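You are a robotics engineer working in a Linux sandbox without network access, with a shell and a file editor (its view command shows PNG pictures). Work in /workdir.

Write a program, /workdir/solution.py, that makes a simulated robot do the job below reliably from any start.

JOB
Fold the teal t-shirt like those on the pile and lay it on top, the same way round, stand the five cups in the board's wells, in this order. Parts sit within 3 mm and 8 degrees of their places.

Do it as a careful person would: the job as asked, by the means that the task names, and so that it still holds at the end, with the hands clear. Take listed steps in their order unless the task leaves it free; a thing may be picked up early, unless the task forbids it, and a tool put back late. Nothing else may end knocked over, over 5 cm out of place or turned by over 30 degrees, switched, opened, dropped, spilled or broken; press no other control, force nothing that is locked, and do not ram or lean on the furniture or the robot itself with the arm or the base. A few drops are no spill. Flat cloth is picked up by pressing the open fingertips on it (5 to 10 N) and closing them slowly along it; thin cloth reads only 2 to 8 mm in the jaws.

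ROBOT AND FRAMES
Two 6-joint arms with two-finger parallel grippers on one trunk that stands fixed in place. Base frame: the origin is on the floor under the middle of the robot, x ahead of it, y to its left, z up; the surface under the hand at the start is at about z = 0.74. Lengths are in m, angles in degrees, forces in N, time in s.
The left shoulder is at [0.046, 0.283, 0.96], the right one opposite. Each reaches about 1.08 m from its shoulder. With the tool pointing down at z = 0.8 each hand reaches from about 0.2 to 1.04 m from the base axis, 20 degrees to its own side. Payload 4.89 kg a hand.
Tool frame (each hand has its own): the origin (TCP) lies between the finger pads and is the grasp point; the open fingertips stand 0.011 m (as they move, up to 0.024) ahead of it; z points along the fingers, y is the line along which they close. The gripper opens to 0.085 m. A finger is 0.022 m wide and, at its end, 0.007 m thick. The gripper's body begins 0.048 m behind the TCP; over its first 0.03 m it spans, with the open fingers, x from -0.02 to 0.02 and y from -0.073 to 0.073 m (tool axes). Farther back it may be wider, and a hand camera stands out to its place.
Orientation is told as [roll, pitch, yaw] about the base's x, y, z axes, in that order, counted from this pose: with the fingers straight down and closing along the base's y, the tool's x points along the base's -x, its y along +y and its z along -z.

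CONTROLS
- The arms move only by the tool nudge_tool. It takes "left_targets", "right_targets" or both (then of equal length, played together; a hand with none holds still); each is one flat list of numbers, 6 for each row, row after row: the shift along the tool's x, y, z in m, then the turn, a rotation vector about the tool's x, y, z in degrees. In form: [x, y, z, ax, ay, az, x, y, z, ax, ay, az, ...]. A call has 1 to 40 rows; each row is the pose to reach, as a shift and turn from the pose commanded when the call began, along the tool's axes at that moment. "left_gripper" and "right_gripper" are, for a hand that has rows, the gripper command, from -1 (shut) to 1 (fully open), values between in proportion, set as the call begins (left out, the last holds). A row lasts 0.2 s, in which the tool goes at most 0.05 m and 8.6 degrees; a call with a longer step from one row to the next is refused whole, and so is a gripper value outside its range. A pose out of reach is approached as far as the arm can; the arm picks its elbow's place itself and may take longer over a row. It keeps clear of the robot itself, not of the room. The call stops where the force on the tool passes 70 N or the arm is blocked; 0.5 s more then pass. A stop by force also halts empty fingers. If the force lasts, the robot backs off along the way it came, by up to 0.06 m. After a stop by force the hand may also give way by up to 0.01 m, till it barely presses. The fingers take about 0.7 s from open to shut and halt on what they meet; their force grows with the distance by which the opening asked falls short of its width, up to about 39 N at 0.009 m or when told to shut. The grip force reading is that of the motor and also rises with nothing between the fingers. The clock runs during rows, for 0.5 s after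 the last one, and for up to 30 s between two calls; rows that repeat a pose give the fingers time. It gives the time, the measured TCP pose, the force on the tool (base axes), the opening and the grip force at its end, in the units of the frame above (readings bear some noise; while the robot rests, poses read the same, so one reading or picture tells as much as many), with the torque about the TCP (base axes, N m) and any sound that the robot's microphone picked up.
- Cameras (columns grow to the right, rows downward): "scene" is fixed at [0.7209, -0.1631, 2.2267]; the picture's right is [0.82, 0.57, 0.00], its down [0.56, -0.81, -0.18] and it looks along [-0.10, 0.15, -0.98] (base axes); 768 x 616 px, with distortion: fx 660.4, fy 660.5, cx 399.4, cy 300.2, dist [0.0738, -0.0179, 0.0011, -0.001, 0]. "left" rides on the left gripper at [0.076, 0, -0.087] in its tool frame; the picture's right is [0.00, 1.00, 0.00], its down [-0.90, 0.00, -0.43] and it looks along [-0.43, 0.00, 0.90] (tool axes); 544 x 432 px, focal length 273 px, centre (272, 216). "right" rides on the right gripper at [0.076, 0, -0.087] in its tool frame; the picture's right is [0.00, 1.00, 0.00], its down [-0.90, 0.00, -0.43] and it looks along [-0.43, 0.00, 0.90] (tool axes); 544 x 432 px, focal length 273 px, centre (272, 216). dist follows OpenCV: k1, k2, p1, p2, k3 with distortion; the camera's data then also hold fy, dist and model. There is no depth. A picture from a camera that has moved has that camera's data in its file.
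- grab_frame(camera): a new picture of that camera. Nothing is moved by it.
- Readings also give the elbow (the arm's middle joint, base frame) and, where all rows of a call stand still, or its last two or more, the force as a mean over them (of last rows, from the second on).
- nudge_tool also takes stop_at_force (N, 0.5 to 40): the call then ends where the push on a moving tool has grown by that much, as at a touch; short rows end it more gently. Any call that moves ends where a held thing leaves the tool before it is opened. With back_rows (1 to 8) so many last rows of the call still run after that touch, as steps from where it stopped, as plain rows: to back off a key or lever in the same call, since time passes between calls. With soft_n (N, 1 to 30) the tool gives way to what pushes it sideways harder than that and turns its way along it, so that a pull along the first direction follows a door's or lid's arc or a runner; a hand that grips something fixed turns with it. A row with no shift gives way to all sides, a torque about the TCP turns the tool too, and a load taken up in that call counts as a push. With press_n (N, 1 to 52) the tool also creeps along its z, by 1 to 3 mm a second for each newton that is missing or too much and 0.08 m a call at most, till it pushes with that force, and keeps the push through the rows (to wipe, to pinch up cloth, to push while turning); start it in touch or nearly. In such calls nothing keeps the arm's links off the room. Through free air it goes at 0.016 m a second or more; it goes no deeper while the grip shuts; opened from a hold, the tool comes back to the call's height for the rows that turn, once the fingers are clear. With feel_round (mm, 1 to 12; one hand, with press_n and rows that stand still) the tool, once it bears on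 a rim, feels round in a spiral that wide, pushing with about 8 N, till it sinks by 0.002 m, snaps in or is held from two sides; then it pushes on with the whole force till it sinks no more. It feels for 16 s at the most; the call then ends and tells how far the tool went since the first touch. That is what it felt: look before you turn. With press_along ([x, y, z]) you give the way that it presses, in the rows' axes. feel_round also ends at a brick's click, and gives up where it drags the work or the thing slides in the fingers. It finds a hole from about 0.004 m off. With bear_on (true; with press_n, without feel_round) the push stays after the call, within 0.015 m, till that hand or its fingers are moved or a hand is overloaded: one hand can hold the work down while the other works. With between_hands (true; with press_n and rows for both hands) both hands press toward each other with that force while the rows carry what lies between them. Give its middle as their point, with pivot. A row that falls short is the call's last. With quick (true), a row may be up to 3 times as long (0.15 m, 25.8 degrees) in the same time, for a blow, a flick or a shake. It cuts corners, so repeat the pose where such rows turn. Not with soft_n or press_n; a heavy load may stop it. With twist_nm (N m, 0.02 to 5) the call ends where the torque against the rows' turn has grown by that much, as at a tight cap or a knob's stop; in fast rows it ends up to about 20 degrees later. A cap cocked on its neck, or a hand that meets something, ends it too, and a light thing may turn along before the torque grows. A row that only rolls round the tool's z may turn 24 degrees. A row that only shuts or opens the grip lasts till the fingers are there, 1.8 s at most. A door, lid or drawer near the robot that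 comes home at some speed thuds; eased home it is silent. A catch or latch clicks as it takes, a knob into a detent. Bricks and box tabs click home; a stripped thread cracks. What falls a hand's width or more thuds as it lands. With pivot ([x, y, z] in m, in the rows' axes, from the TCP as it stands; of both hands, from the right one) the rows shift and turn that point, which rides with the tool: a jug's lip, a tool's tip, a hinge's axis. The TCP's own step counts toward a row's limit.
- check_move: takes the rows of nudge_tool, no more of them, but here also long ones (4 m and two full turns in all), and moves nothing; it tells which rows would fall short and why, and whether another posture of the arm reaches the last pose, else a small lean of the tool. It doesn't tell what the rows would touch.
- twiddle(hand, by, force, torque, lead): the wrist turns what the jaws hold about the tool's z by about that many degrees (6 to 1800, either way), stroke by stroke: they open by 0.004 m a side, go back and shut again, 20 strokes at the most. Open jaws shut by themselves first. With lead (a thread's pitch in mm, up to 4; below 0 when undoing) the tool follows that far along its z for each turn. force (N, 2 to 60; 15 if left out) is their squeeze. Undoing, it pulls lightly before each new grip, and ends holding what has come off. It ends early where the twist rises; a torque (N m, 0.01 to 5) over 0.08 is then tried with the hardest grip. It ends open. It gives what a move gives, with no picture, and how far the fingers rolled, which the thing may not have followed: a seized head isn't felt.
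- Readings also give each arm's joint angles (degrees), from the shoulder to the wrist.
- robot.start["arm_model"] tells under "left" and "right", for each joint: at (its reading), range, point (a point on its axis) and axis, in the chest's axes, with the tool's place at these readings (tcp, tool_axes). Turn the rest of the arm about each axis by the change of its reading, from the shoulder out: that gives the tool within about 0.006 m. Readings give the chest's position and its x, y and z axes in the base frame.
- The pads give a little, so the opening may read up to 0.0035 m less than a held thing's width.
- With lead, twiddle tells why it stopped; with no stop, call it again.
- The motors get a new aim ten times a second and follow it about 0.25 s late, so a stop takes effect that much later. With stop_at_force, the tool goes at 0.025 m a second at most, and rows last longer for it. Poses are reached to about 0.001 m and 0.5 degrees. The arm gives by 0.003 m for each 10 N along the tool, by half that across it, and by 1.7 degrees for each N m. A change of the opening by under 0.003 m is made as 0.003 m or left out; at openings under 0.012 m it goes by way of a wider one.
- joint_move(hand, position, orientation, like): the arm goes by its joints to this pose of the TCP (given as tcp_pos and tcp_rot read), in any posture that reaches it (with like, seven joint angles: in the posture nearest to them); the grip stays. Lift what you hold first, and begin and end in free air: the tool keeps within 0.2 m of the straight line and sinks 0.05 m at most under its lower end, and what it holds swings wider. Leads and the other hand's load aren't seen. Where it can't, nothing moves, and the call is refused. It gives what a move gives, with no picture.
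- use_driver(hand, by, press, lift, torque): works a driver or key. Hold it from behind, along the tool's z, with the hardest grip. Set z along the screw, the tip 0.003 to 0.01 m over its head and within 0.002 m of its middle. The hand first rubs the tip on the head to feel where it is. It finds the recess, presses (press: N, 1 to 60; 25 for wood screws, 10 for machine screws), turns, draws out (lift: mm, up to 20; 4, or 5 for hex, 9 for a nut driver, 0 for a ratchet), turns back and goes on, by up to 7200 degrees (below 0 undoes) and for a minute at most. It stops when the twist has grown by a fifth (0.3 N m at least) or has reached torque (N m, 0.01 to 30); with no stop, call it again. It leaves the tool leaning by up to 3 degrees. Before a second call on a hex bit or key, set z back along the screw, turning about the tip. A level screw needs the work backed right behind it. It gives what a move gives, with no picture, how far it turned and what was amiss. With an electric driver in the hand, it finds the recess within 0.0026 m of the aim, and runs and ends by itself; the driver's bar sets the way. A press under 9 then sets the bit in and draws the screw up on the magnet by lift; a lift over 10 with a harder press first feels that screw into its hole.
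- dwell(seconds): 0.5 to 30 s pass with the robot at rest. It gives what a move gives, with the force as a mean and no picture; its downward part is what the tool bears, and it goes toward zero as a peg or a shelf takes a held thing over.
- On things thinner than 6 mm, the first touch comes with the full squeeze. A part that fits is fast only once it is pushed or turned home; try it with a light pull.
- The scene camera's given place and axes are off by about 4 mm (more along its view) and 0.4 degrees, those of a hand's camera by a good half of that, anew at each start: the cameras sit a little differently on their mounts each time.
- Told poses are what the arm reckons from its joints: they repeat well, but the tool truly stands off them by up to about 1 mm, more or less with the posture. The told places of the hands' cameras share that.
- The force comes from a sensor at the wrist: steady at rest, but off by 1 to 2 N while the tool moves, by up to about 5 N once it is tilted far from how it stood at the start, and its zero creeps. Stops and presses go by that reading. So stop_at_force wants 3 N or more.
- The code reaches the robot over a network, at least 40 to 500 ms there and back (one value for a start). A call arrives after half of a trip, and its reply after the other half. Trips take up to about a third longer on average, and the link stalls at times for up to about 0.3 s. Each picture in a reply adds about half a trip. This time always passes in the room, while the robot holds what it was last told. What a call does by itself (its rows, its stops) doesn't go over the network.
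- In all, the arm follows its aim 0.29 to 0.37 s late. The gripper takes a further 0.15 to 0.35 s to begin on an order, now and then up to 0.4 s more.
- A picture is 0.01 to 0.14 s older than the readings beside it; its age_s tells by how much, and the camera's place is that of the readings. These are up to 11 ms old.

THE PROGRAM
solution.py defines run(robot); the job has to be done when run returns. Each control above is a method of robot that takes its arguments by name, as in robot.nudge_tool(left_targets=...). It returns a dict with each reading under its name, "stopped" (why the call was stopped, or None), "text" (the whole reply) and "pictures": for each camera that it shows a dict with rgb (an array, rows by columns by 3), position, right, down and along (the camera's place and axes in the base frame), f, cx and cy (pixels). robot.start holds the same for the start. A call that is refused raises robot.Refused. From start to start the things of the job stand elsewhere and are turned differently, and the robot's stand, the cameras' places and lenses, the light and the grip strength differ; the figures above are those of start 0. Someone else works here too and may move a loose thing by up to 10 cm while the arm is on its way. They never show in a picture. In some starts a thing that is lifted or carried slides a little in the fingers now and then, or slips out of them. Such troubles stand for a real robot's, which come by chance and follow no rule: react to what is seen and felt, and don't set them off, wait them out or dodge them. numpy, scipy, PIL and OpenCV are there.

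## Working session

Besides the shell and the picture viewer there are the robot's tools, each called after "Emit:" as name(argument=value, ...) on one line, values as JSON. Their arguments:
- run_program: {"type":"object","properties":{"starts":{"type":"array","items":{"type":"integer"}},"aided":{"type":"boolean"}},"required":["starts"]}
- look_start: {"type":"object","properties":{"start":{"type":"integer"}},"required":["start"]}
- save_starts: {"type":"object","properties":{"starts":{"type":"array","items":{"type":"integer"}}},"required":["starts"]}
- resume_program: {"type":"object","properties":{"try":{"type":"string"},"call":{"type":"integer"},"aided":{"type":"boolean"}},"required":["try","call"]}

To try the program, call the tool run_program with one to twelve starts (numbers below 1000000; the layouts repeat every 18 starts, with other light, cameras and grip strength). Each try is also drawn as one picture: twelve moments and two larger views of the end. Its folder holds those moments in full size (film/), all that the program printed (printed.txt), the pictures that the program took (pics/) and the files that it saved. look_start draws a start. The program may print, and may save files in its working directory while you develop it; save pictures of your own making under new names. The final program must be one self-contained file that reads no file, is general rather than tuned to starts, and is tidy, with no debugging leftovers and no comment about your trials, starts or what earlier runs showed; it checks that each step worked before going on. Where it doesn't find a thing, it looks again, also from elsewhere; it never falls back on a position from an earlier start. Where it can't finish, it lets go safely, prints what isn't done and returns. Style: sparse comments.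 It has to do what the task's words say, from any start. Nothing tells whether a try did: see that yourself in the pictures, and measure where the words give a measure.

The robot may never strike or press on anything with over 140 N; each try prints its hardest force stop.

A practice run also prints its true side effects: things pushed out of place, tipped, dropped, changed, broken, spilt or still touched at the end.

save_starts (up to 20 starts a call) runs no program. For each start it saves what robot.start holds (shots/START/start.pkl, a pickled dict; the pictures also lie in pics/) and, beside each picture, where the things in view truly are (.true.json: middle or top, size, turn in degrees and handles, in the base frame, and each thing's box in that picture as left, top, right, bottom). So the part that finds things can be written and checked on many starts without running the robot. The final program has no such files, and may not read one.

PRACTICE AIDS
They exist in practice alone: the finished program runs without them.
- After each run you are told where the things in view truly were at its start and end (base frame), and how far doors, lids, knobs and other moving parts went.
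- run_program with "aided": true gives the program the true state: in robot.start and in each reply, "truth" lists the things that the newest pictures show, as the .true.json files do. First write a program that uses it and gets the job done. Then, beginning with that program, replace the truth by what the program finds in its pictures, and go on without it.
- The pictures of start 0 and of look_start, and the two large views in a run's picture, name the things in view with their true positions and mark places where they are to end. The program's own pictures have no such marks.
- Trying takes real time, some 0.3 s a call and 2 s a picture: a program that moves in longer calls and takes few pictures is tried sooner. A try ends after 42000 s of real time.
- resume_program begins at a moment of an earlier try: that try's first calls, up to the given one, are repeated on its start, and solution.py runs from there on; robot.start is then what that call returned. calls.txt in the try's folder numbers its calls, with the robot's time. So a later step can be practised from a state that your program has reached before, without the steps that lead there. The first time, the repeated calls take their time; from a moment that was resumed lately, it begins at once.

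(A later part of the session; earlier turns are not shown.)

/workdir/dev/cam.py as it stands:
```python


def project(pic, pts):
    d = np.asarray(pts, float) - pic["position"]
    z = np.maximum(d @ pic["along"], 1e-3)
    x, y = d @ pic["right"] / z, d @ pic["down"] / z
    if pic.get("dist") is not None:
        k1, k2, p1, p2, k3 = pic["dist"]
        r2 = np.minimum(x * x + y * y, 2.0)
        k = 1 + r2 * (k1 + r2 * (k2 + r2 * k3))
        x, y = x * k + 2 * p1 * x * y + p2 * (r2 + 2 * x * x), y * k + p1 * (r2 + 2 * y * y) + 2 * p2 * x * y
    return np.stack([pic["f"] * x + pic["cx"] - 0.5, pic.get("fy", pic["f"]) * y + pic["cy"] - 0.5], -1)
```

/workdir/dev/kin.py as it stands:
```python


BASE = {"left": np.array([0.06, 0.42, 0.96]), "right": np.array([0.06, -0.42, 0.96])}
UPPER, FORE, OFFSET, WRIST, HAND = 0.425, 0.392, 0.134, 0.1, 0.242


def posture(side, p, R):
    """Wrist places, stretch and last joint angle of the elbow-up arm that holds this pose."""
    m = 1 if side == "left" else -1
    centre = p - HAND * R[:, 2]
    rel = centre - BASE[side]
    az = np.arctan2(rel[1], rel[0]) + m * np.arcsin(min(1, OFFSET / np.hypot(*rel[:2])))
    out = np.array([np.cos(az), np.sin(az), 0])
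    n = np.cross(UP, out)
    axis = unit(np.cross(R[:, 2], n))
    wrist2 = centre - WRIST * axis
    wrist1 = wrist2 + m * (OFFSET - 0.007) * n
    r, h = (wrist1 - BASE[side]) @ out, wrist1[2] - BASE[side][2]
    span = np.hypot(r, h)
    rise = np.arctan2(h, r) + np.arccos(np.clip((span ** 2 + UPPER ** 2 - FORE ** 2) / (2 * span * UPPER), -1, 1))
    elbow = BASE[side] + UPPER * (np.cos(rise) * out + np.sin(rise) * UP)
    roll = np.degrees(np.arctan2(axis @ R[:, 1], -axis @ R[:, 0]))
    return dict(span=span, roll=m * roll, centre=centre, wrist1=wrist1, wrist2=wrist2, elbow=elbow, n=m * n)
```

```bash
cd /workdir && cat src/e_cups.py
```

```text
# Cups

CUP_OPEN, CUP_SQUEEZE, GRIP_HEIGHT, HOVER = 0.048, 0.02, 0.0095, 0.085


def cup_pose(spot, yaw, z=TABLE, lean=0.0):
    """The pose of a hand on the plinth of a cup that stands at this spot and height."""
    return at_tip(np.array([*spot[:2], z + GRIP_HEIGHT]), tool(yaw, lean))


class Cups:
    def __init__(self, rig, scene):
        self.rig, self.scene = rig, scene

    def grip_yaw(self, side, cup, lean=0.0):
        """The best of the four ways to take a plinth, and the room that it leaves."""
        others = [other for other in self.scene.obstacles(cup) if apart(other, cup) < 0.25]
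        ways = []
        for yaw in wrap(cup[2] + np.arange(0, 360, 90)):
            poses = [cup_pose(cup, yaw, TABLE + up, lean) for up in (0, HOVER)]
            if abs(yaw) <= 135 and reaches(side, poses):
                ways.append((min([0.012] + [room(poses, CUP_OPEN, other) for other in others]) - 2e-5 * abs(yaw), yaw))
        return max(ways, default=(-1, 0))[::-1]

    def holds(self, side):
        return 0.0215 < self.rig.width(side) < 0.04

    def check_hold(self, side):
        if not self.holds(side):
            raise Trouble("a cup slipped out of the fingers")
        if abs(self.rig.width(side) - self.held_width) > 0.0006:
            raise Trouble("a cup slid in the fingers")

    def lower(self, side, pose, step=0.0012):
        """Sink toward the pose until something is met; tells whether it was."""
        return bool(self.rig.go({side: pose}, step=step, stop_at_force=4))

    def let_go(self, side):
        self.rig.grip([side], CUP_OPEN)
        self.rig.shift([side], HOVER * UP)

    def pick(self, side, cup, lean=0.0):
        rig, scene = self.rig, self.scene
        yaw, _ = self.grip_yaw(side, cup, lean)
        for _ in range(4):
            rig.travel({side: cup_pose(cup, yaw, TABLE + HOVER, lean)}, CUP_OPEN)
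            seen = find_cups(rig.look(side), lambda spot: apart(spot, cup) < 0.03)
            if not seen:
                raise Trouble("a cup is no longer where it was")
            found = seen[0][0]
            scene.cups = [other for other in scene.cups if apart(other, cup) > 0.028] + [found]
            aimed = apart(found, cup) < 0.006 and abs(wrap(found[2] - yaw, 90)) < 15
            cup, yaw = found, yaw + wrap(found[2] - yaw, 90) if aimed else self.grip_yaw(side, found, lean)[0]
            if aimed:
                break
        rig.go({side: cup_pose(cup, yaw, TABLE + 0.062, lean)}, hold=1)
        if self.lower(side, cup_pose(cup, yaw, TABLE, lean), 0.005):
            raise Trouble("the fingers met something on the way to a cup")
        rig.grip([side], CUP_SQUEEZE)
        self.held_width = rig.width(side)
        if not self.holds(side):
            raise Trouble("the fingers missed a cup")
        scene.cups.pop()
        rig.shift([side], HOVER * UP, step=0.025)
        self.check_hold(side)

    def set_down(self, side, spot):
        """Stand the held cup on the table, however far it hangs out of the fingers."""
        there = np.array([*spot[:2], 0.0])
        yaw, _ = self.grip_yaw(side, there)
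        R = spin(z=yaw - tilt_and_yaw(self.rig.aim[side][1])[2]) @ self.rig.aim[side][1]

        def at(height):
            return at_tip(np.array([*spot[:2], TABLE + GRIP_HEIGHT + height]), R)

        self.rig.travel({side: at(0.05)}, gently=True)
        if not self.holds(side):
            raise Trouble("a cup slipped out of the fingers")
        slid = abs(self.rig.width(side) - self.held_width) > 0.0006
        if slid or not self.lower(side, at(0.009), 0.004):
            self.lower(side, at(-0.004))
        self.let_go(side)
        self.scene.cups.append(there)
        return there

    def clear_away(self, in_the_way):
        """Move aside the cups that would be hit."""
        for cup in [cup for cup in self.scene.cups if in_the_way(cup, 0.0)]:
            spot = self.scene.free_spot(cup, cup, lambda spot: not in_the_way(spot, 0.02))
            self.pick("right", cup)
            self.set_down("right", spot)

    def empty_wells(self):
        rig, scene = self.rig, self.scene
        if scene.board is not None:
            rig.travel({"left": lookout("left", scene.board, 0.3, wrap(scene.board[2] + 90, 180))}, OPEN)
        view = rig.look("left")
        board, score = find_board([view])
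        if score < 0.3:
            raise Trouble("the board is not in sight")
        board[2] = scene.board[2] + wrap(board[2] - scene.board[2], 180)
        empty = [i for i in range(5) if felt_shows(view, well_at(board, i)) > 0.7]
        scene.board = fit_wells(view, board, empty)[0] if len(empty) > 1 else board
        return empty

    def seat(self, empty, lean):
        """Stand the cup in the left hand in the farthest empty well."""
        rig, scene = self.rig, self.scene
        i = max(empty)
        well = well_at(scene.board, i)

        def over(z, off=(0, 0)):
            return cup_pose(place(well, off), well[2], z, lean)

        rig.travel({"left": over(TABLE + HOVER)}, gently=True)
        self.check_hold("left")
        board, score = fit_wells(rig.look("left", holding=True), scene.board, [j for j in empty if i - j < 3])
        print("seat", i, np.round(well_at(board, i) - well, 4), round(score, 2))
        if score < 0.2 or apart(well_at(board, i), well) > 0.008:
            raise Trouble("the board is no longer where it was")
        well[:2] = well_at(board, i)[:2]
        rig.go({"left": over(TABLE + 0.07)}, hold=1)
        if self.lower("left", over(WELL_RIM + 0.005), 0.005):
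            raise Trouble("a cup met something on the way to its well")
        for off in 0.0014 * np.array([(0, 0), (1, 0), (-1, 0), (0, 1), (0, -1), (2, 0), (-2, 0)]):
            rig.go({"left": over(WELL_RIM + 0.004, off)}, hold=1)
            self.lower("left", over(WELL_FLOOR - 0.003, off))
            depth = over(WELL_RIM)[0][2] - rig.pose("left")[0][2]
            print("  depth", off, round(depth, 4), rig.last["left_ft_force"], rig.width("left"))
            self.check_hold("left")
            if depth > 0.0035:
                return self.let_go("left")
            rig.go({"left": over(WELL_RIM + 0.004, off)})
        raise Trouble("a cup would not sink into its well")

    def fill_one(self, empty):
        rig, scene = self.rig, self.scene
        if not scene.cups:
            raise Trouble("no loose cup is in sight")
        well = well_at(scene.board, max(empty))
        lean = next((a for a in (0, 12) if reaches("left", [cup_pose(well, well[2], TABLE + HOVER, a)])), 24)
        cup = max(scene.cups, key=lambda c: self.grip_yaw("right", c)[1] + 0.002 * c[1])
        if cup[1] < -0.25 or self.grip_yaw("left", cup, lean)[1] < 0.004:
            self.pick("right", cup)
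            cup = self.set_down("right", scene.free_spot(scene.middle, cup))
        rig.park("right")
        self.pick("left", cup, lean)
        self.seat(empty, lean)

    def recover(self):
        """Put down what is held, then look for the cups anew."""
        rig, scene = self.rig, self.scene
        for side in SIDES:
            rig.go({side: raised(side, rig.aim[side])})
            if self.holds(side):
                self.set_down(side, scene.free_spot(scene.middle, None))
        for views in scene.tour():
            scene.cups = scene.loose_cups(views)
            print("  cups", np.round(scene.cups, 3))
            if len(scene.cups) >= self.left_to_do:
                break

    def fill_wells(self):
        for _ in range(9):
            try:
                empty = self.empty_wells()
                self.left_to_do = len(empty)
                if not empty:
                    return
                self.fill_one(empty)
            except Trouble as trouble:
                print(self.rig.last["time_s"], trouble, self.rig.width("left"), self.rig.width("right"), self.rig.last["stopped"])
                self.recover()
        print("not every cup is in a well")
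```

View /workdir/start0/pics/000_scene.png

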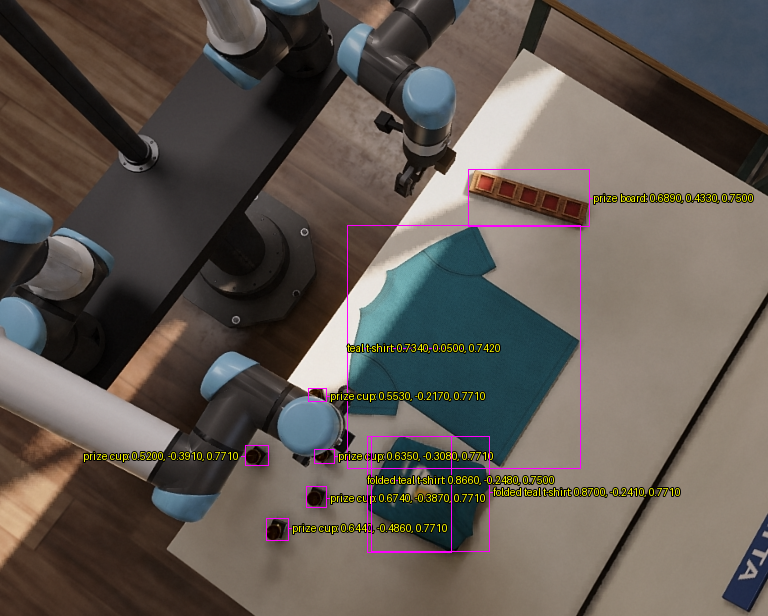

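```bash
cd /workdir && ls runs | tail -30; cat rep.py; cat arms.py; cat t12.py; cat lay.py; nproc; free -g
```

```text
014_start32
014_start33
014_start34
014_start35
015_start5
016_start4
017_start11
017_start5
018_start11
018_start5
019_start36
019_start37
019_start38
019_start39
019_start40
019_start42
019_start43
019_start44
020_start50
020_start52
020_start57
020_start59
021_start54
021_start56
021_start58
021_start60
021_start61
021_start63
021_start67
021_start68
# usage: rep.py out dirs...  : per run, top views of shirt after each step + final top + side view
import sys,glob,json,re,os,numpy as np,cv2
from top import load,topview
rows=[]; H=int(os.environ.get('H',300)); N=int(os.environ.get('N',3))
for d in sys.argv[2:]:
    fs=sorted(glob.glob(d+'/pics/*_[lr]*.png')); P=[(f,load(f)) for f in fs]
    high=[(f,p) for f,p in P if p['position'][2]>1.0 and int(f.split('/')[-1][:3])>13]
    L=[x for x in high if 'left' in x[0]]; R=[x for x in high if 'right' in x[0]]
    def aim(p):
        a=p['along']-0.257*p['down']; return p['position']+a*(0.75-p['position'][2])/a[2]
    dist=lambda p:np.linalg.norm(aim(p)-p['position'])
    ims=[]
    big=[x for x in L if dist(x[1])>.53][-N:]
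    for f,p in big:
        c=aim(p); ims.append(topview(p,c[0]-.27,c[0]+.25,c[1]-.17,c[1]+.17,H/.52,z=.75))
    while len(ims)<N: ims.append(ims[0]*0)
    f,p=L[-1]; c=aim(p); ims.append(topview(p,c[0]-.08,c[0]+.22,c[1]-.13,c[1]+.13,H/.3,z=.755))
    f,p=R[-1]; c=aim(p); ims.append(topview(p,c[0]-.16,c[0]+.16,c[1]-.15,c[1]+.15,H/.32,z=.795))
    im=cv2.imread(fs[-1])[::-1,::-1][60:250,120:424]; ims.append(cv2.resize((255*(im/255.)**.7).astype(np.uint8),None,fx=1.2,fy=2))
    row=np.hstack([cv2.resize(i,(i.shape[1],H)) for i in ims]); cv2.putText(row,d.split('/')[-1],(30,28),0,.5,(255,0,0),1); rows.append(row)
W=max(r.shape[1] for r in rows)
cv2.imwrite(sys.argv[1],np.vstack([np.pad(r,((0,0),(0,W-r.shape[1]),(0,0))) for r in rows]),[1,88])
import glob,numpy as np
from lay import layouts
for f in sorted(glob.glob('/workdir/src/[a-f]_*.py')): exec(open(f).read())
exec(open('/workdir/dev/kin.py').read())
def balls(side,pose,w=.03):
    p,R=pose; q=posture(side,p,R); out=[]
    def seg(a,b,r,n=6): out.extend((*(a+(b-a)*t),r) for t in np.linspace(0,1,n))
    ax=unit(q['centre']-q['wrist2'])
    seg(q['elbow'],q['wrist1'],.042,12)
    seg(q['wrist1']+q['n']*.055,q['wrist2'],.043); seg(q['wrist2']-ax*.055,q['centre'],.043)
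    seg(q['centre']-R[:,2]*.055,p-R[:,2]*.085,.043,8)
    for m in (1,-1):
        for y,z,r in [(w/2+.002,.014,.01),(w/2+.004,-.005,.012),(w/2+.014,-.03,.016),(.048+.1*w,-.062,.018)]: out.append((*(p+R@[0,m*y,z]),r))
    out.append((*(p+R@[.076,0,-.097]),.03))
    return np.array(out)
def gap(l,r):
    a,b=balls('left',l),balls('right',r)
    return (np.linalg.norm(a[:,None,:3]-b[None,:,:3],axis=2)-a[:,None,3]-b[None,:,3]).min()
def flat_points(fr):
    g=patch(place(fr,(.2,0)),.3,.004).reshape(-1,3); poly=place(fr,SHIRT)[:,:2].astype(np.float32)
    return g[[cv2.pointPolygonTest(poly,(float(x),float(y)),False)>0 for x,y,_ in g]]
def mk(l):
    sc=Scene(None); sc.pile=np.array([*l['pile'][:2],l['pile_az']]); sc.shirt=np.array([*l['neck'][:2],0]); sc.board=np.array([*l['board'][:2],l['board_az']])
    return Shirt(None,sc,None)
if __name__=='__main__':
  import sys
  for SLEEVE_GRIP in ((.025,.055),(.004,.024)):
    for k,l in layouts().items():
        sh=mk(l); row=[]; tow=sh.tow()
        for m in (1,-1):
            sw=sh.side_swings(m,flat_points(sh.frame)); P={s:[moved(at_tip(*sw[s][0]),.075*UP),at_tip(*sw[s][0])]+arc(*sw[s]) for s in sw}
            g=[gap(a,b) for a,b in zip(P['left'],P['right'])]
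            row.append((round(float(min(g)),3),int(np.argmin(g)),round(float(max(stretch(s,p) for s in P for p in P[s])),3)))
            sh.frame=sh.frame+(0,.012+tow,0)
        print(k,row)
exec(open('arms.py').read().split("if __name__")[0])
def case(x,y,m,hem,sl):
    sh=mk(L0); sh.frame=np.array([x,y,0.])
    hh,ss=list(SIDES)[::m]
    u,lean,y0,y1=hem
    sw={hh:sh.swing(m,(u,.15),(-y0,-y1),(lean,lean),0), ss:sh.swing(m,(sl[0],.15),sl[1],sl[2],sl[3])}
    P={s:[moved(at_tip(*sw[s][0]),.06*UP),at_tip(*sw[s][0])]+arc(*sw[s],count=4) for s in sw}
    for s in P: P[s].append(moved(P[s][-1],np.array([0,-m*.025,0])))
    st=max(stretch(hh,p) for p in P[hh])
    return (min(gap(a,b) for a,b in zip(P['left'],P['right'])) if st<.803 else -1),st
L0=layouts()[0]
sl=(.07,(10,-10),(35,35),0)
for x,y in ((.53,0),(.53,-.06),(.53,-.11),(.53,-.16),(.58,0),(.58,-.06),(.58,-.11),(.63,0)):
    for u in (.405,.385):
        out=[]
        for y0,y1 in ((0,0),(-10,10),(0,10),(-10,20),(10,10),(0,20),(10,20),(20,20)):
            for lean in range(20,47,2):
                g,s=case(x,y,1,(u,lean,y0,y1),sl)
                if s<.803: out.append(f'{y0}/{y1}:{lean},{g:.3f}'); break
        print(x,y,u,*out)
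import json,glob,numpy as np
def layouts():
    L={}
    for k in range(18):
        d=glob.glob(f'/workdir/runs/01[34]_start{18+k}')[0]
        T=json.load(open(d+'/truth.json'))
        def uniq(name):
            out=[]
            for t in T:
                if t['name']==name and all(np.linalg.norm(np.subtract(t['centre'],o['centre']))>0.004 for o in out): out.append(t)
            return out
        top=max(uniq('folded teal t-shirt'),key=lambda t:t['centre'][2])
        b=uniq('prize board')[0]
        L[k]=dict(dir=d,neck=np.array(uniq('teal t-shirt')[0]['neck']),pile=np.array(top['centre']),pile_az=top['yaw']+90,board=np.array(b['centre']),board_az=b['yaw']+90,cups=[(np.array(c['centre']),c['yaw']) for c in uniq('prize cup')])
    return L
if __name__=='__main__':
    import cv2
    ims=[]
    for k,l in layouts().items():
        s=330; im=np.full((int(.85*s),int(1.4*s*.75),3),255,np.uint8)
        s=s*.75; im=np.full((int(.85*s),int(1.4*s),3),255,np.uint8)
        px=lambda p:(int((0.7-p[1])*s),int((1.2-p[0])*s))
        def poly(c,az,pts,col):
            a=np.radians(az); e=np.array([np.cos(a),np.sin(a)]); n=np.array([-e[1],e[0]])
            cv2.polylines(im,[np.array([px(c[:2]+u*e+v*n) for u,v in pts])],True,col,1,cv2.LINE_AA)
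        h=[(-.02,.052),(.02,.14),(.088,.254),(.178,.2),(.162,.166),(.435,.166)]
        poly(l['neck'],0,h+[(u,-v) for u,v in h[::-1]],(128,128,0))
        poly(l['pile'],l['pile_az'],[(.114,.094),(.114,-.094),(-.114,-.094),(-.114,.094)],(128,128,0))
        poly(l['board'],l['board_az'],[(.137,.027),(.137,-.027),(-.137,-.027),(-.137,.027)],(0,0,200))
        for c,y in l['cups']: poly(c,y,[(.015,.015),(.015,-.015),(-.015,-.015),(-.015,.015)],(0,0,0))
        cv2.circle(im,px([.06,.42]),int(1.09*s),(255,0,0),1); cv2.circle(im,px([.06,-.42]),int(1.09*s),(0,180,0),1)
        a=np.radians(l['pile_az']); e=np.array([np.cos(a),np.sin(a)]); n=np.array([-e[1],e[0]])
        q=l['pile'][:2]+.085*e+.047*n; cv2.circle(im,px(q),3,(255,0,0),-1)
        d=np.linalg.norm(q-[.06,.42])-1.09; d0=np.linalg.norm(l['pile'][:2]-.10*e+.047*n-[.06,.42])-1.09
        cv2.putText(im,f'{k} d={d:.3f} end={d0:.3f}',(2,12),0,.45,(0,0,0),1); ims.append(im)
    cv2.imwrite('v/b.jpg',np.vstack([np.hstack(ims[i:i+3]) for i in range(0,18,3)]),[1,90])
2
               total        used        free      shared  buff/cache   available
Mem:               3           0           3           0           0           3
Swap:              0           0           0
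```

```bash
cd /workdir && H=260 python3 rep.py v/r020.jpg runs/020_start50 runs/020_start52 runs/020_start57 runs/020_start59 && python3 lay.py; ls runs/020_start52 runs/020_start52/film; cat runs/020_start52/printed.txt; cat top.py
```

```text
runs/020_start52:
calls.txt
film
film.png
pics
printed.txt
solution.py

runs/020_start52/film:
00_0s.png
01_14s.png
02_29s.png
03_41s.png
04_52s.png
05_63s.png
06_70s.png
07_87s.png
08_98s.png
09_109s.png
10_124s.png
11_136s.png
[9s 10w] /workdir/runs/020_start52 (0.018, 0.04) 0.0 [ 0.531 -0.    -0.045] [ 0.844 -0.282  5.095]
[14s 14w] frame [ 0.531 -0.    -0.045] [ 0.533  0.002 -0.318] 0.7
[20s 20w] change [0.01 0.03]
[29s 106w] pinch [0.0024, 0.0027]
[34s 155w] folded [0.0024, 0.0024] None
[41s 191w] frame [ 0.533  0.034 -0.318] [0.531 0.03  1.052] 0.66
[53s 199w] change [0.02 0.02]
[63s 278w] pinch [0.0019, 0.0035]
[66s 313w] folded [0.0019, 0.0035] None
[74s 358w] strip [0.533 0.017 0.792] 0.427 0.167
[78s 362w] change [0.01 0.01]
[87s 433w] pinch [0.0043, 0.0035]
[92s 490w] halved [0.0035, 0.0035] None
[100s 544w] strip [ 0.701  0.013 -2.22 ] 0.2 0.17
[106s 549w] package [ 0.7    0.013 -2.433] 0.2 0.171
[110s 552w] change [0.05 0.05]
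[115s 594w] pinch [0.0065, 0.0065]
[124s 722w] laid [0.0059, 0.0059] None
# usage: top.py out cols x0 x1 y0 y1 px_per_m files...   (top views; x up, y left; 5 cm ticks)
import sys,json,glob,numpy as np,cv2
exec(open('/workdir/dev/cam.py').read())
def load(f):
    p={k:(np.array(v) if isinstance(v,list) else v) for k,v in json.load(open(f[:-4]+'.json')).items()}
    p['rgb']=cv2.imread(f)[...,::-1].copy(); return p
def topview(p,x0,x1,y0,y1,s,z=0.745):
    xs=x1-(np.arange(int((x1-x0)*s))+.5)/s; ys=y1-(np.arange(int((y1-y0)*s))+.5)/s
    X,Y=np.meshgrid(xs,ys,indexing='ij'); uv=project(p,np.stack([X,Y,X*0+z],-1)).astype(np.float32)
    im=cv2.remap(p['rgb'][...,::-1].copy(),uv[...,0],uv[...,1],cv2.INTER_CUBIC)
    im=(255*(im/255.)**0.75).astype(np.uint8)
    for x in np.arange(np.ceil(x0*20)/20,x1,.05):
        for y in np.arange(np.ceil(y0*20)/20,y1,.05): cv2.circle(im,(int((y1-y)*s),int((x1-x)*s)),1,(0,0,255),-1)
        if round(x*20)%2==0: cv2.putText(im,f'{x:.1f}',(0,int((x1-x)*s)+4),0,.35,(0,0,255),1)
    for y in np.arange(np.ceil(y0*10)/10,y1,.1): cv2.putText(im,f'{y:.1f}',(int((y1-y)*s)-10,im.shape[0]-3),0,.35,(0,0,255),1)
    return im
if __name__=='__main__':
    import os; Z=float(os.environ.get("Z",.745)); out,cols=sys.argv[1],int(sys.argv[2]); a=list(map(float,sys.argv[3:8])); ims=[]
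    for g in sys.argv[8:]:
        for f in sorted(glob.glob(g)):
            im=topview(load(f),*a,z=Z); q=f.split('/'); cv2.putText(im,q[1].split('_')[-1]+' '+q[-1][:-4],(30,14),0,.5,(255,0,0),1); ims.append(im)
    while len(ims)%cols: ims.append(np.zeros_like(ims[0]))
    cv2.imwrite(out,np.vstack([np.hstack(ims[i:i+cols]) for i in range(0,len(ims),cols)]),[1,90])
```

View /workdir/v/r020.jpg

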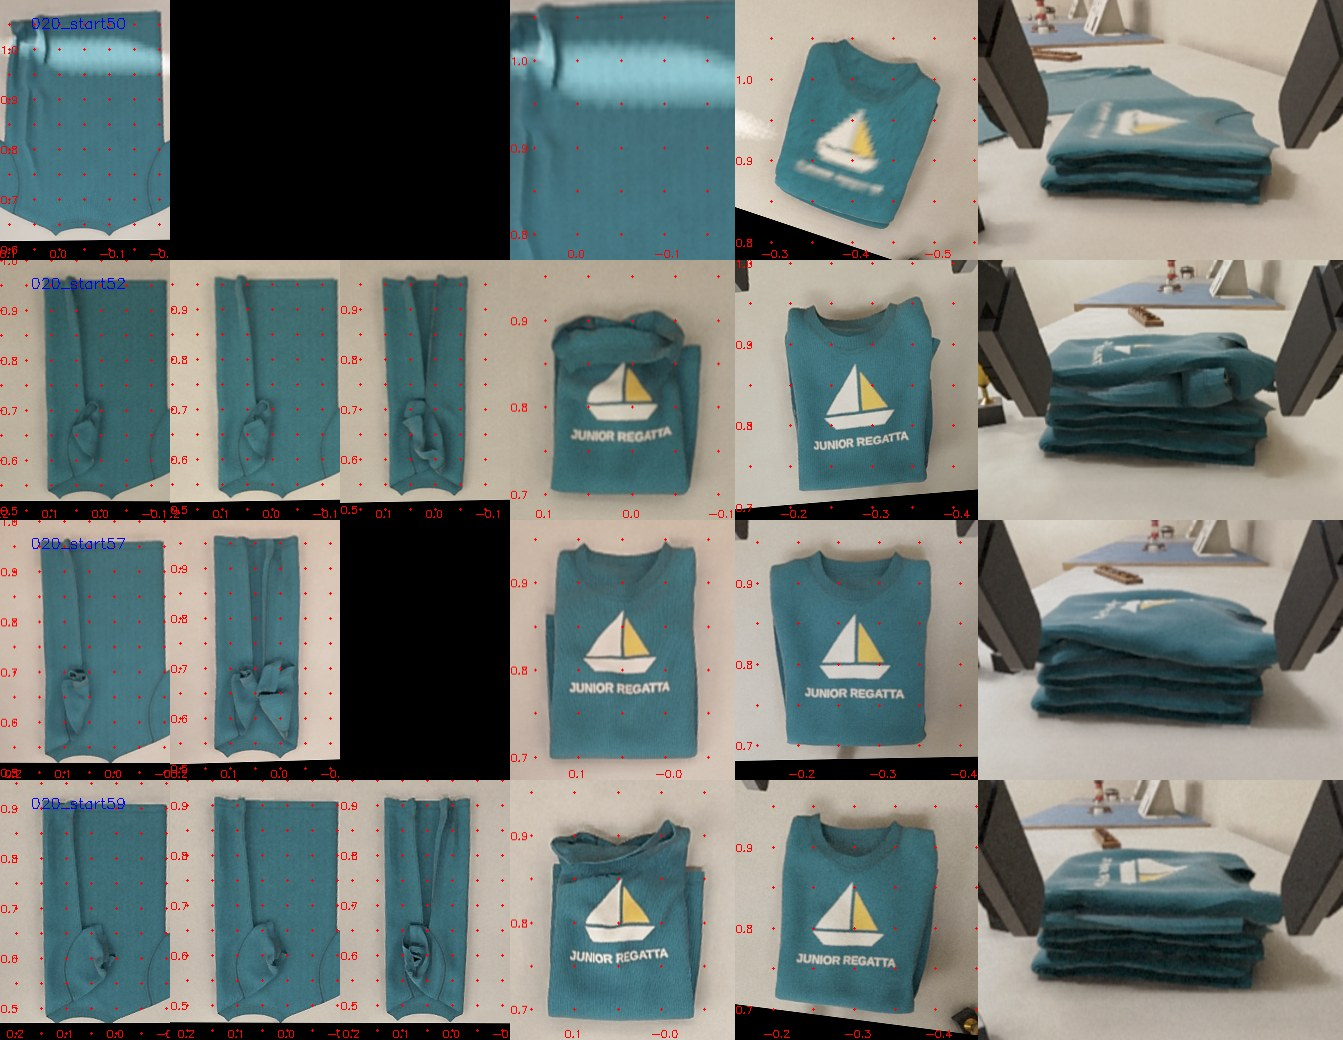

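View /workdir/v/b.jpg

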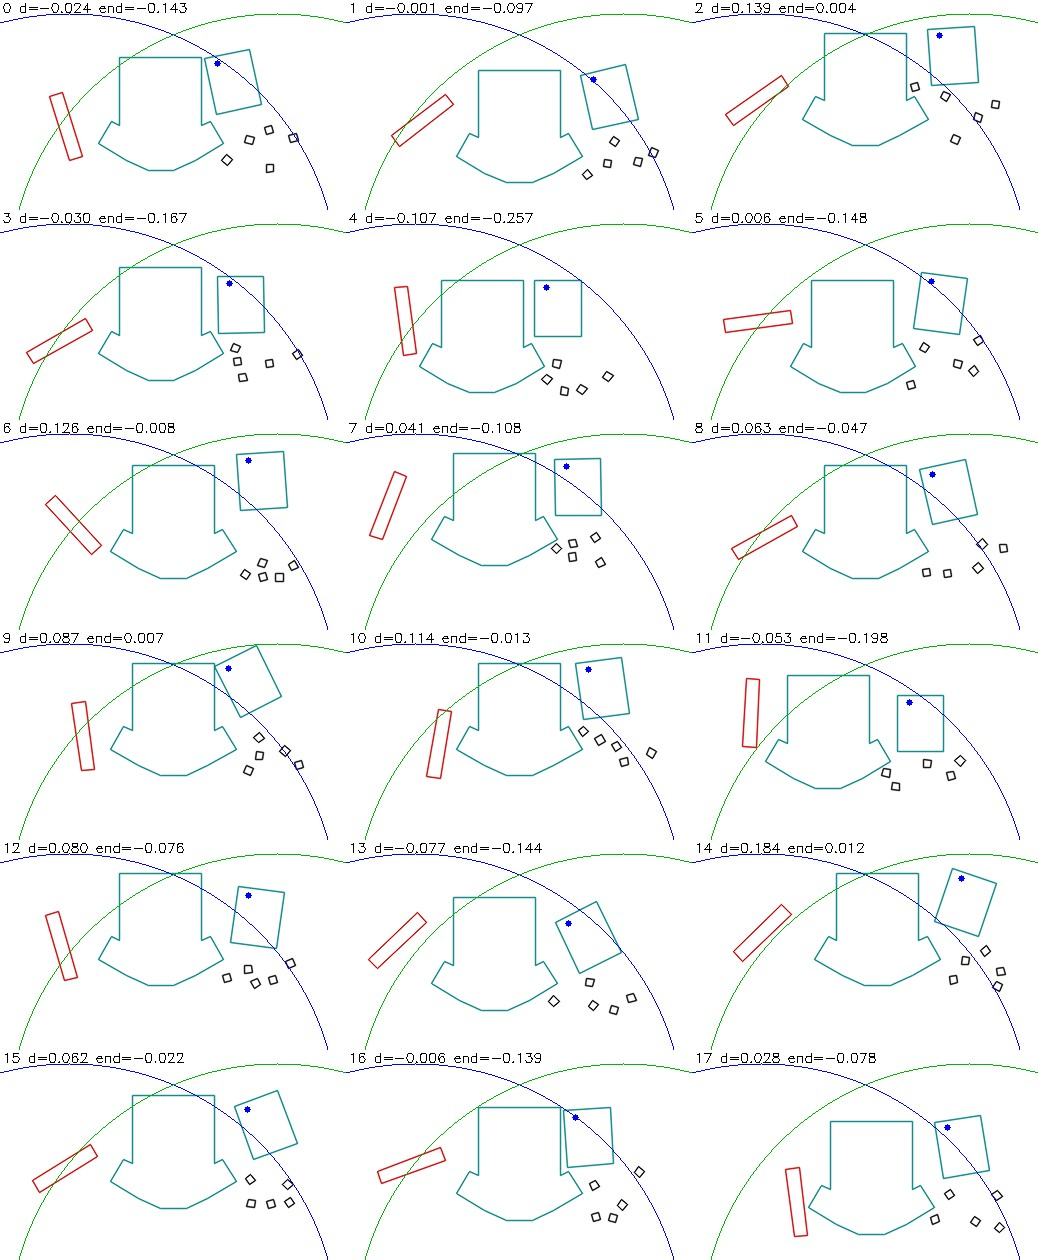

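```bash
cd /workdir && ls runs/020_start57/pics/*.png | xargs -n1 basename | tr '\n' ' '; echo; cat runs/020_start57/calls.txt | cut -c1-110 | head -60; grep -n "def side_swings" -A28 runs/020_start57/solution.py; cat mont.py
```

```text
000_left.png 000_right.png 000_scene.png 002_left.png 003_right.png 005_left.png 006_right.png 009_left.png 010_right.png 012_left.png 016_right.png 017_left.png 029_left.png 033_left.png 034_right.png 046_left.png 050_left.png 051_right.png 064_left.png 066_right.png 069_left.png 073_left.png 074_right.png 088_right.png 092_right.png 
1 1.6 s nudge_tool
2 1.9 s grab_frame
3 2.2 s grab_frame
4 3.7 s nudge_tool
5 3.9 s grab_frame
6 4.2 s grab_frame
7 6.0 s nudge_tool
8 6.2 s grab_frame
9 6.5 s grab_frame
10 10.9 s nudge_tool
11 11.2 s grab_frame
12 13.9 s nudge_tool
13 15.3 s nudge_tool
14 15.5 s grab_frame
15 15.8 s grab_frame
16 17.2 s nudge_tool
17 18.2 s nudge_tool
18 24.0 s nudge_tool
19 26.9 s nudge_tool
20 28.7 s nudge_tool
21 30.1 s nudge_tool
22 31.6 s nudge_tool
23 33.9 s nudge_tool
24 34.1 s grab_frame
25 37.1 s nudge_tool
26 39.4 s nudge_tool
27 39.6 s grab_frame
28 39.9 s grab_frame
29 41.2 s nudge_tool
30 42.2 s nudge_tool
31 48.1 s nudge_tool
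32 50.9 s nudge_tool
33 52.5 s nudge_tool
34 53.9 s nudge_tool
35 55.3 s nudge_tool
36 57.8 s nudge_tool
37 58.0 s grab_frame
38 60.5 s nudge_tool
39 61.7 s nudge_tool
40 61.9 s grab_frame
41 62.1 s grab_frame
42 63.5 s nudge_tool
43 64.5 s nudge_tool
44 67.7 s nudge_tool
45 69.3 s nudge_tool
46 72.9 s nudge_tool
47 74.5 s nudge_tool
48 77.0 s nudge_tool
49 78.4 s nudge_tool
50 80.7 s nudge_tool
51 80.9 s grab_frame
52 83.3 s nudge_tool
53 83.5 s grab_frame
54 86.9 s nudge_tool
55 87.1 s grab_frame
56 89.4 s nudge_tool
57 90.6 s nudge_tool
58 90.8 s grab_frame
59 91.1 s grab_frame
60 92.6 s nudge_tool
917:    def side_swings(self, m, points):
918-        """What each hand has to fold in on one side: the hem for the near arm, the sleeve for the other."""
919-        hem_hand, sleeve_hand = list(SIDES)[::m]
920-        uv = local(self.frame, points) * (1, m)
921-        swings = {}
922-        u, v = max(uv[uv[:, 0] < 0.3], key=lambda p: p[1])
923-        if v > side_line(u) + 0.03:
924-            inset = min(SLEEVE_GRIP[1], (v - side_line(u)) / 3)
925-            swings[sleeve_hand] = self.swing(m, (u + inset * SLEEVE_GRIP[0] / SLEEVE_GRIP[1], v - inset), (30, -10), (32, 25), 30)
926-        v = np.max(uv[np.abs(uv[:, 0] - 0.36) < 0.03, 1], initial=0)
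927-        if v > side_line(0.36) + 0.04:
928-            for u, lean, yaw, roll in HEM_GRIPS:
929-                swings[hem_hand] = self.swing(m, (u, v - 0.017), (-yaw / 2, -yaw), (lean, lean), roll)
930-                grip, end, _, turned = swings[hem_hand]
931-                if reaches(hem_hand, [moved(at_tip(*grip), 0.075 * UP), at_tip(*grip), at_tip(end - (0, 0.035 * m, 0), turned)]):
932-                    break
933-        return swings
934-
935-    def tow(self):
936-        """How far to draw the shirt to the left, to leave room for the fingers and for the pile."""
937-        scene = self.scene
938-        pushed = swung(scene.pile, *plan_push(scene.pile))
939-        far = min(0.45, HEM_LIMIT + 0.02 - self.frame[0])
940-        for tow in np.arange(0, 0.12, 0.005):
941-            hem = place(self.frame, [(u, tow - 0.1665) for u in (0.3, 0.36, 0.42)])
942-            package = place(self.frame, [(far - u, tow - 0.095) for u in (0, 0.04, 0.08, 0.12)])
943-            sleeve = place(self.frame, SHIRT[3:8] + (0, tow + 0.012))
944-            roomy = outside(scene.pile, PILE_HALF, hem).min() > 0.025 and outside(pushed, PILE_HALF, package).min() > 0.025
945-            if roomy or scene.board is not None and outside(scene.board, BOARD_HALF, sleeve).min() < 0.015:
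import sys,cv2,numpy as np,glob
# usage: mont.py out cols height files...
out,cols,h=sys.argv[1],int(sys.argv[2]),int(sys.argv[3])
fs=[]
for a in sys.argv[4:]: fs+=sorted(glob.glob(a))
ims=[]
for f in fs:
    im=cv2.imread(f); im=cv2.resize(im,(int(h*1.255),h),interpolation=cv2.INTER_AREA) if abs(im.shape[1]/im.shape[0]-1.255)<.05 else cv2.resize(im,(int(h*im.shape[1]/im.shape[0]),h),interpolation=cv2.INTER_AREA)
    p=f.split('/'); cv2.putText(im,(p[1].split('_')[-1]+' ' if len(p)>2 else '')+p[-1][:-4],(4,14),0,0.5,(0,255,255),1); ims.append(im)
W=max(i.shape[1] for i in ims)
ims=[np.pad(i,((0,0),(0,W-i.shape[1]),(0,0))) for i in ims]
while len(ims)%cols: ims.append(np.zeros_like(ims[0]))
cv2.imwrite(out,np.vstack([np.hstack(ims[i:i+cols]) for i in range(0,len(ims),cols)]),[1,90])
```

```bash
cd /workdir && python3 mont.py v/a.jpg 3 400 runs/020_start57/pics/029_left.png runs/020_start57/pics/033_left.png runs/020_start57/pics/034_right.png runs/020_start57/pics/046_left.png runs/020_start57/pics/050_left.png runs/020_start57/pics/051_right.png
```

```text
(no output)
```

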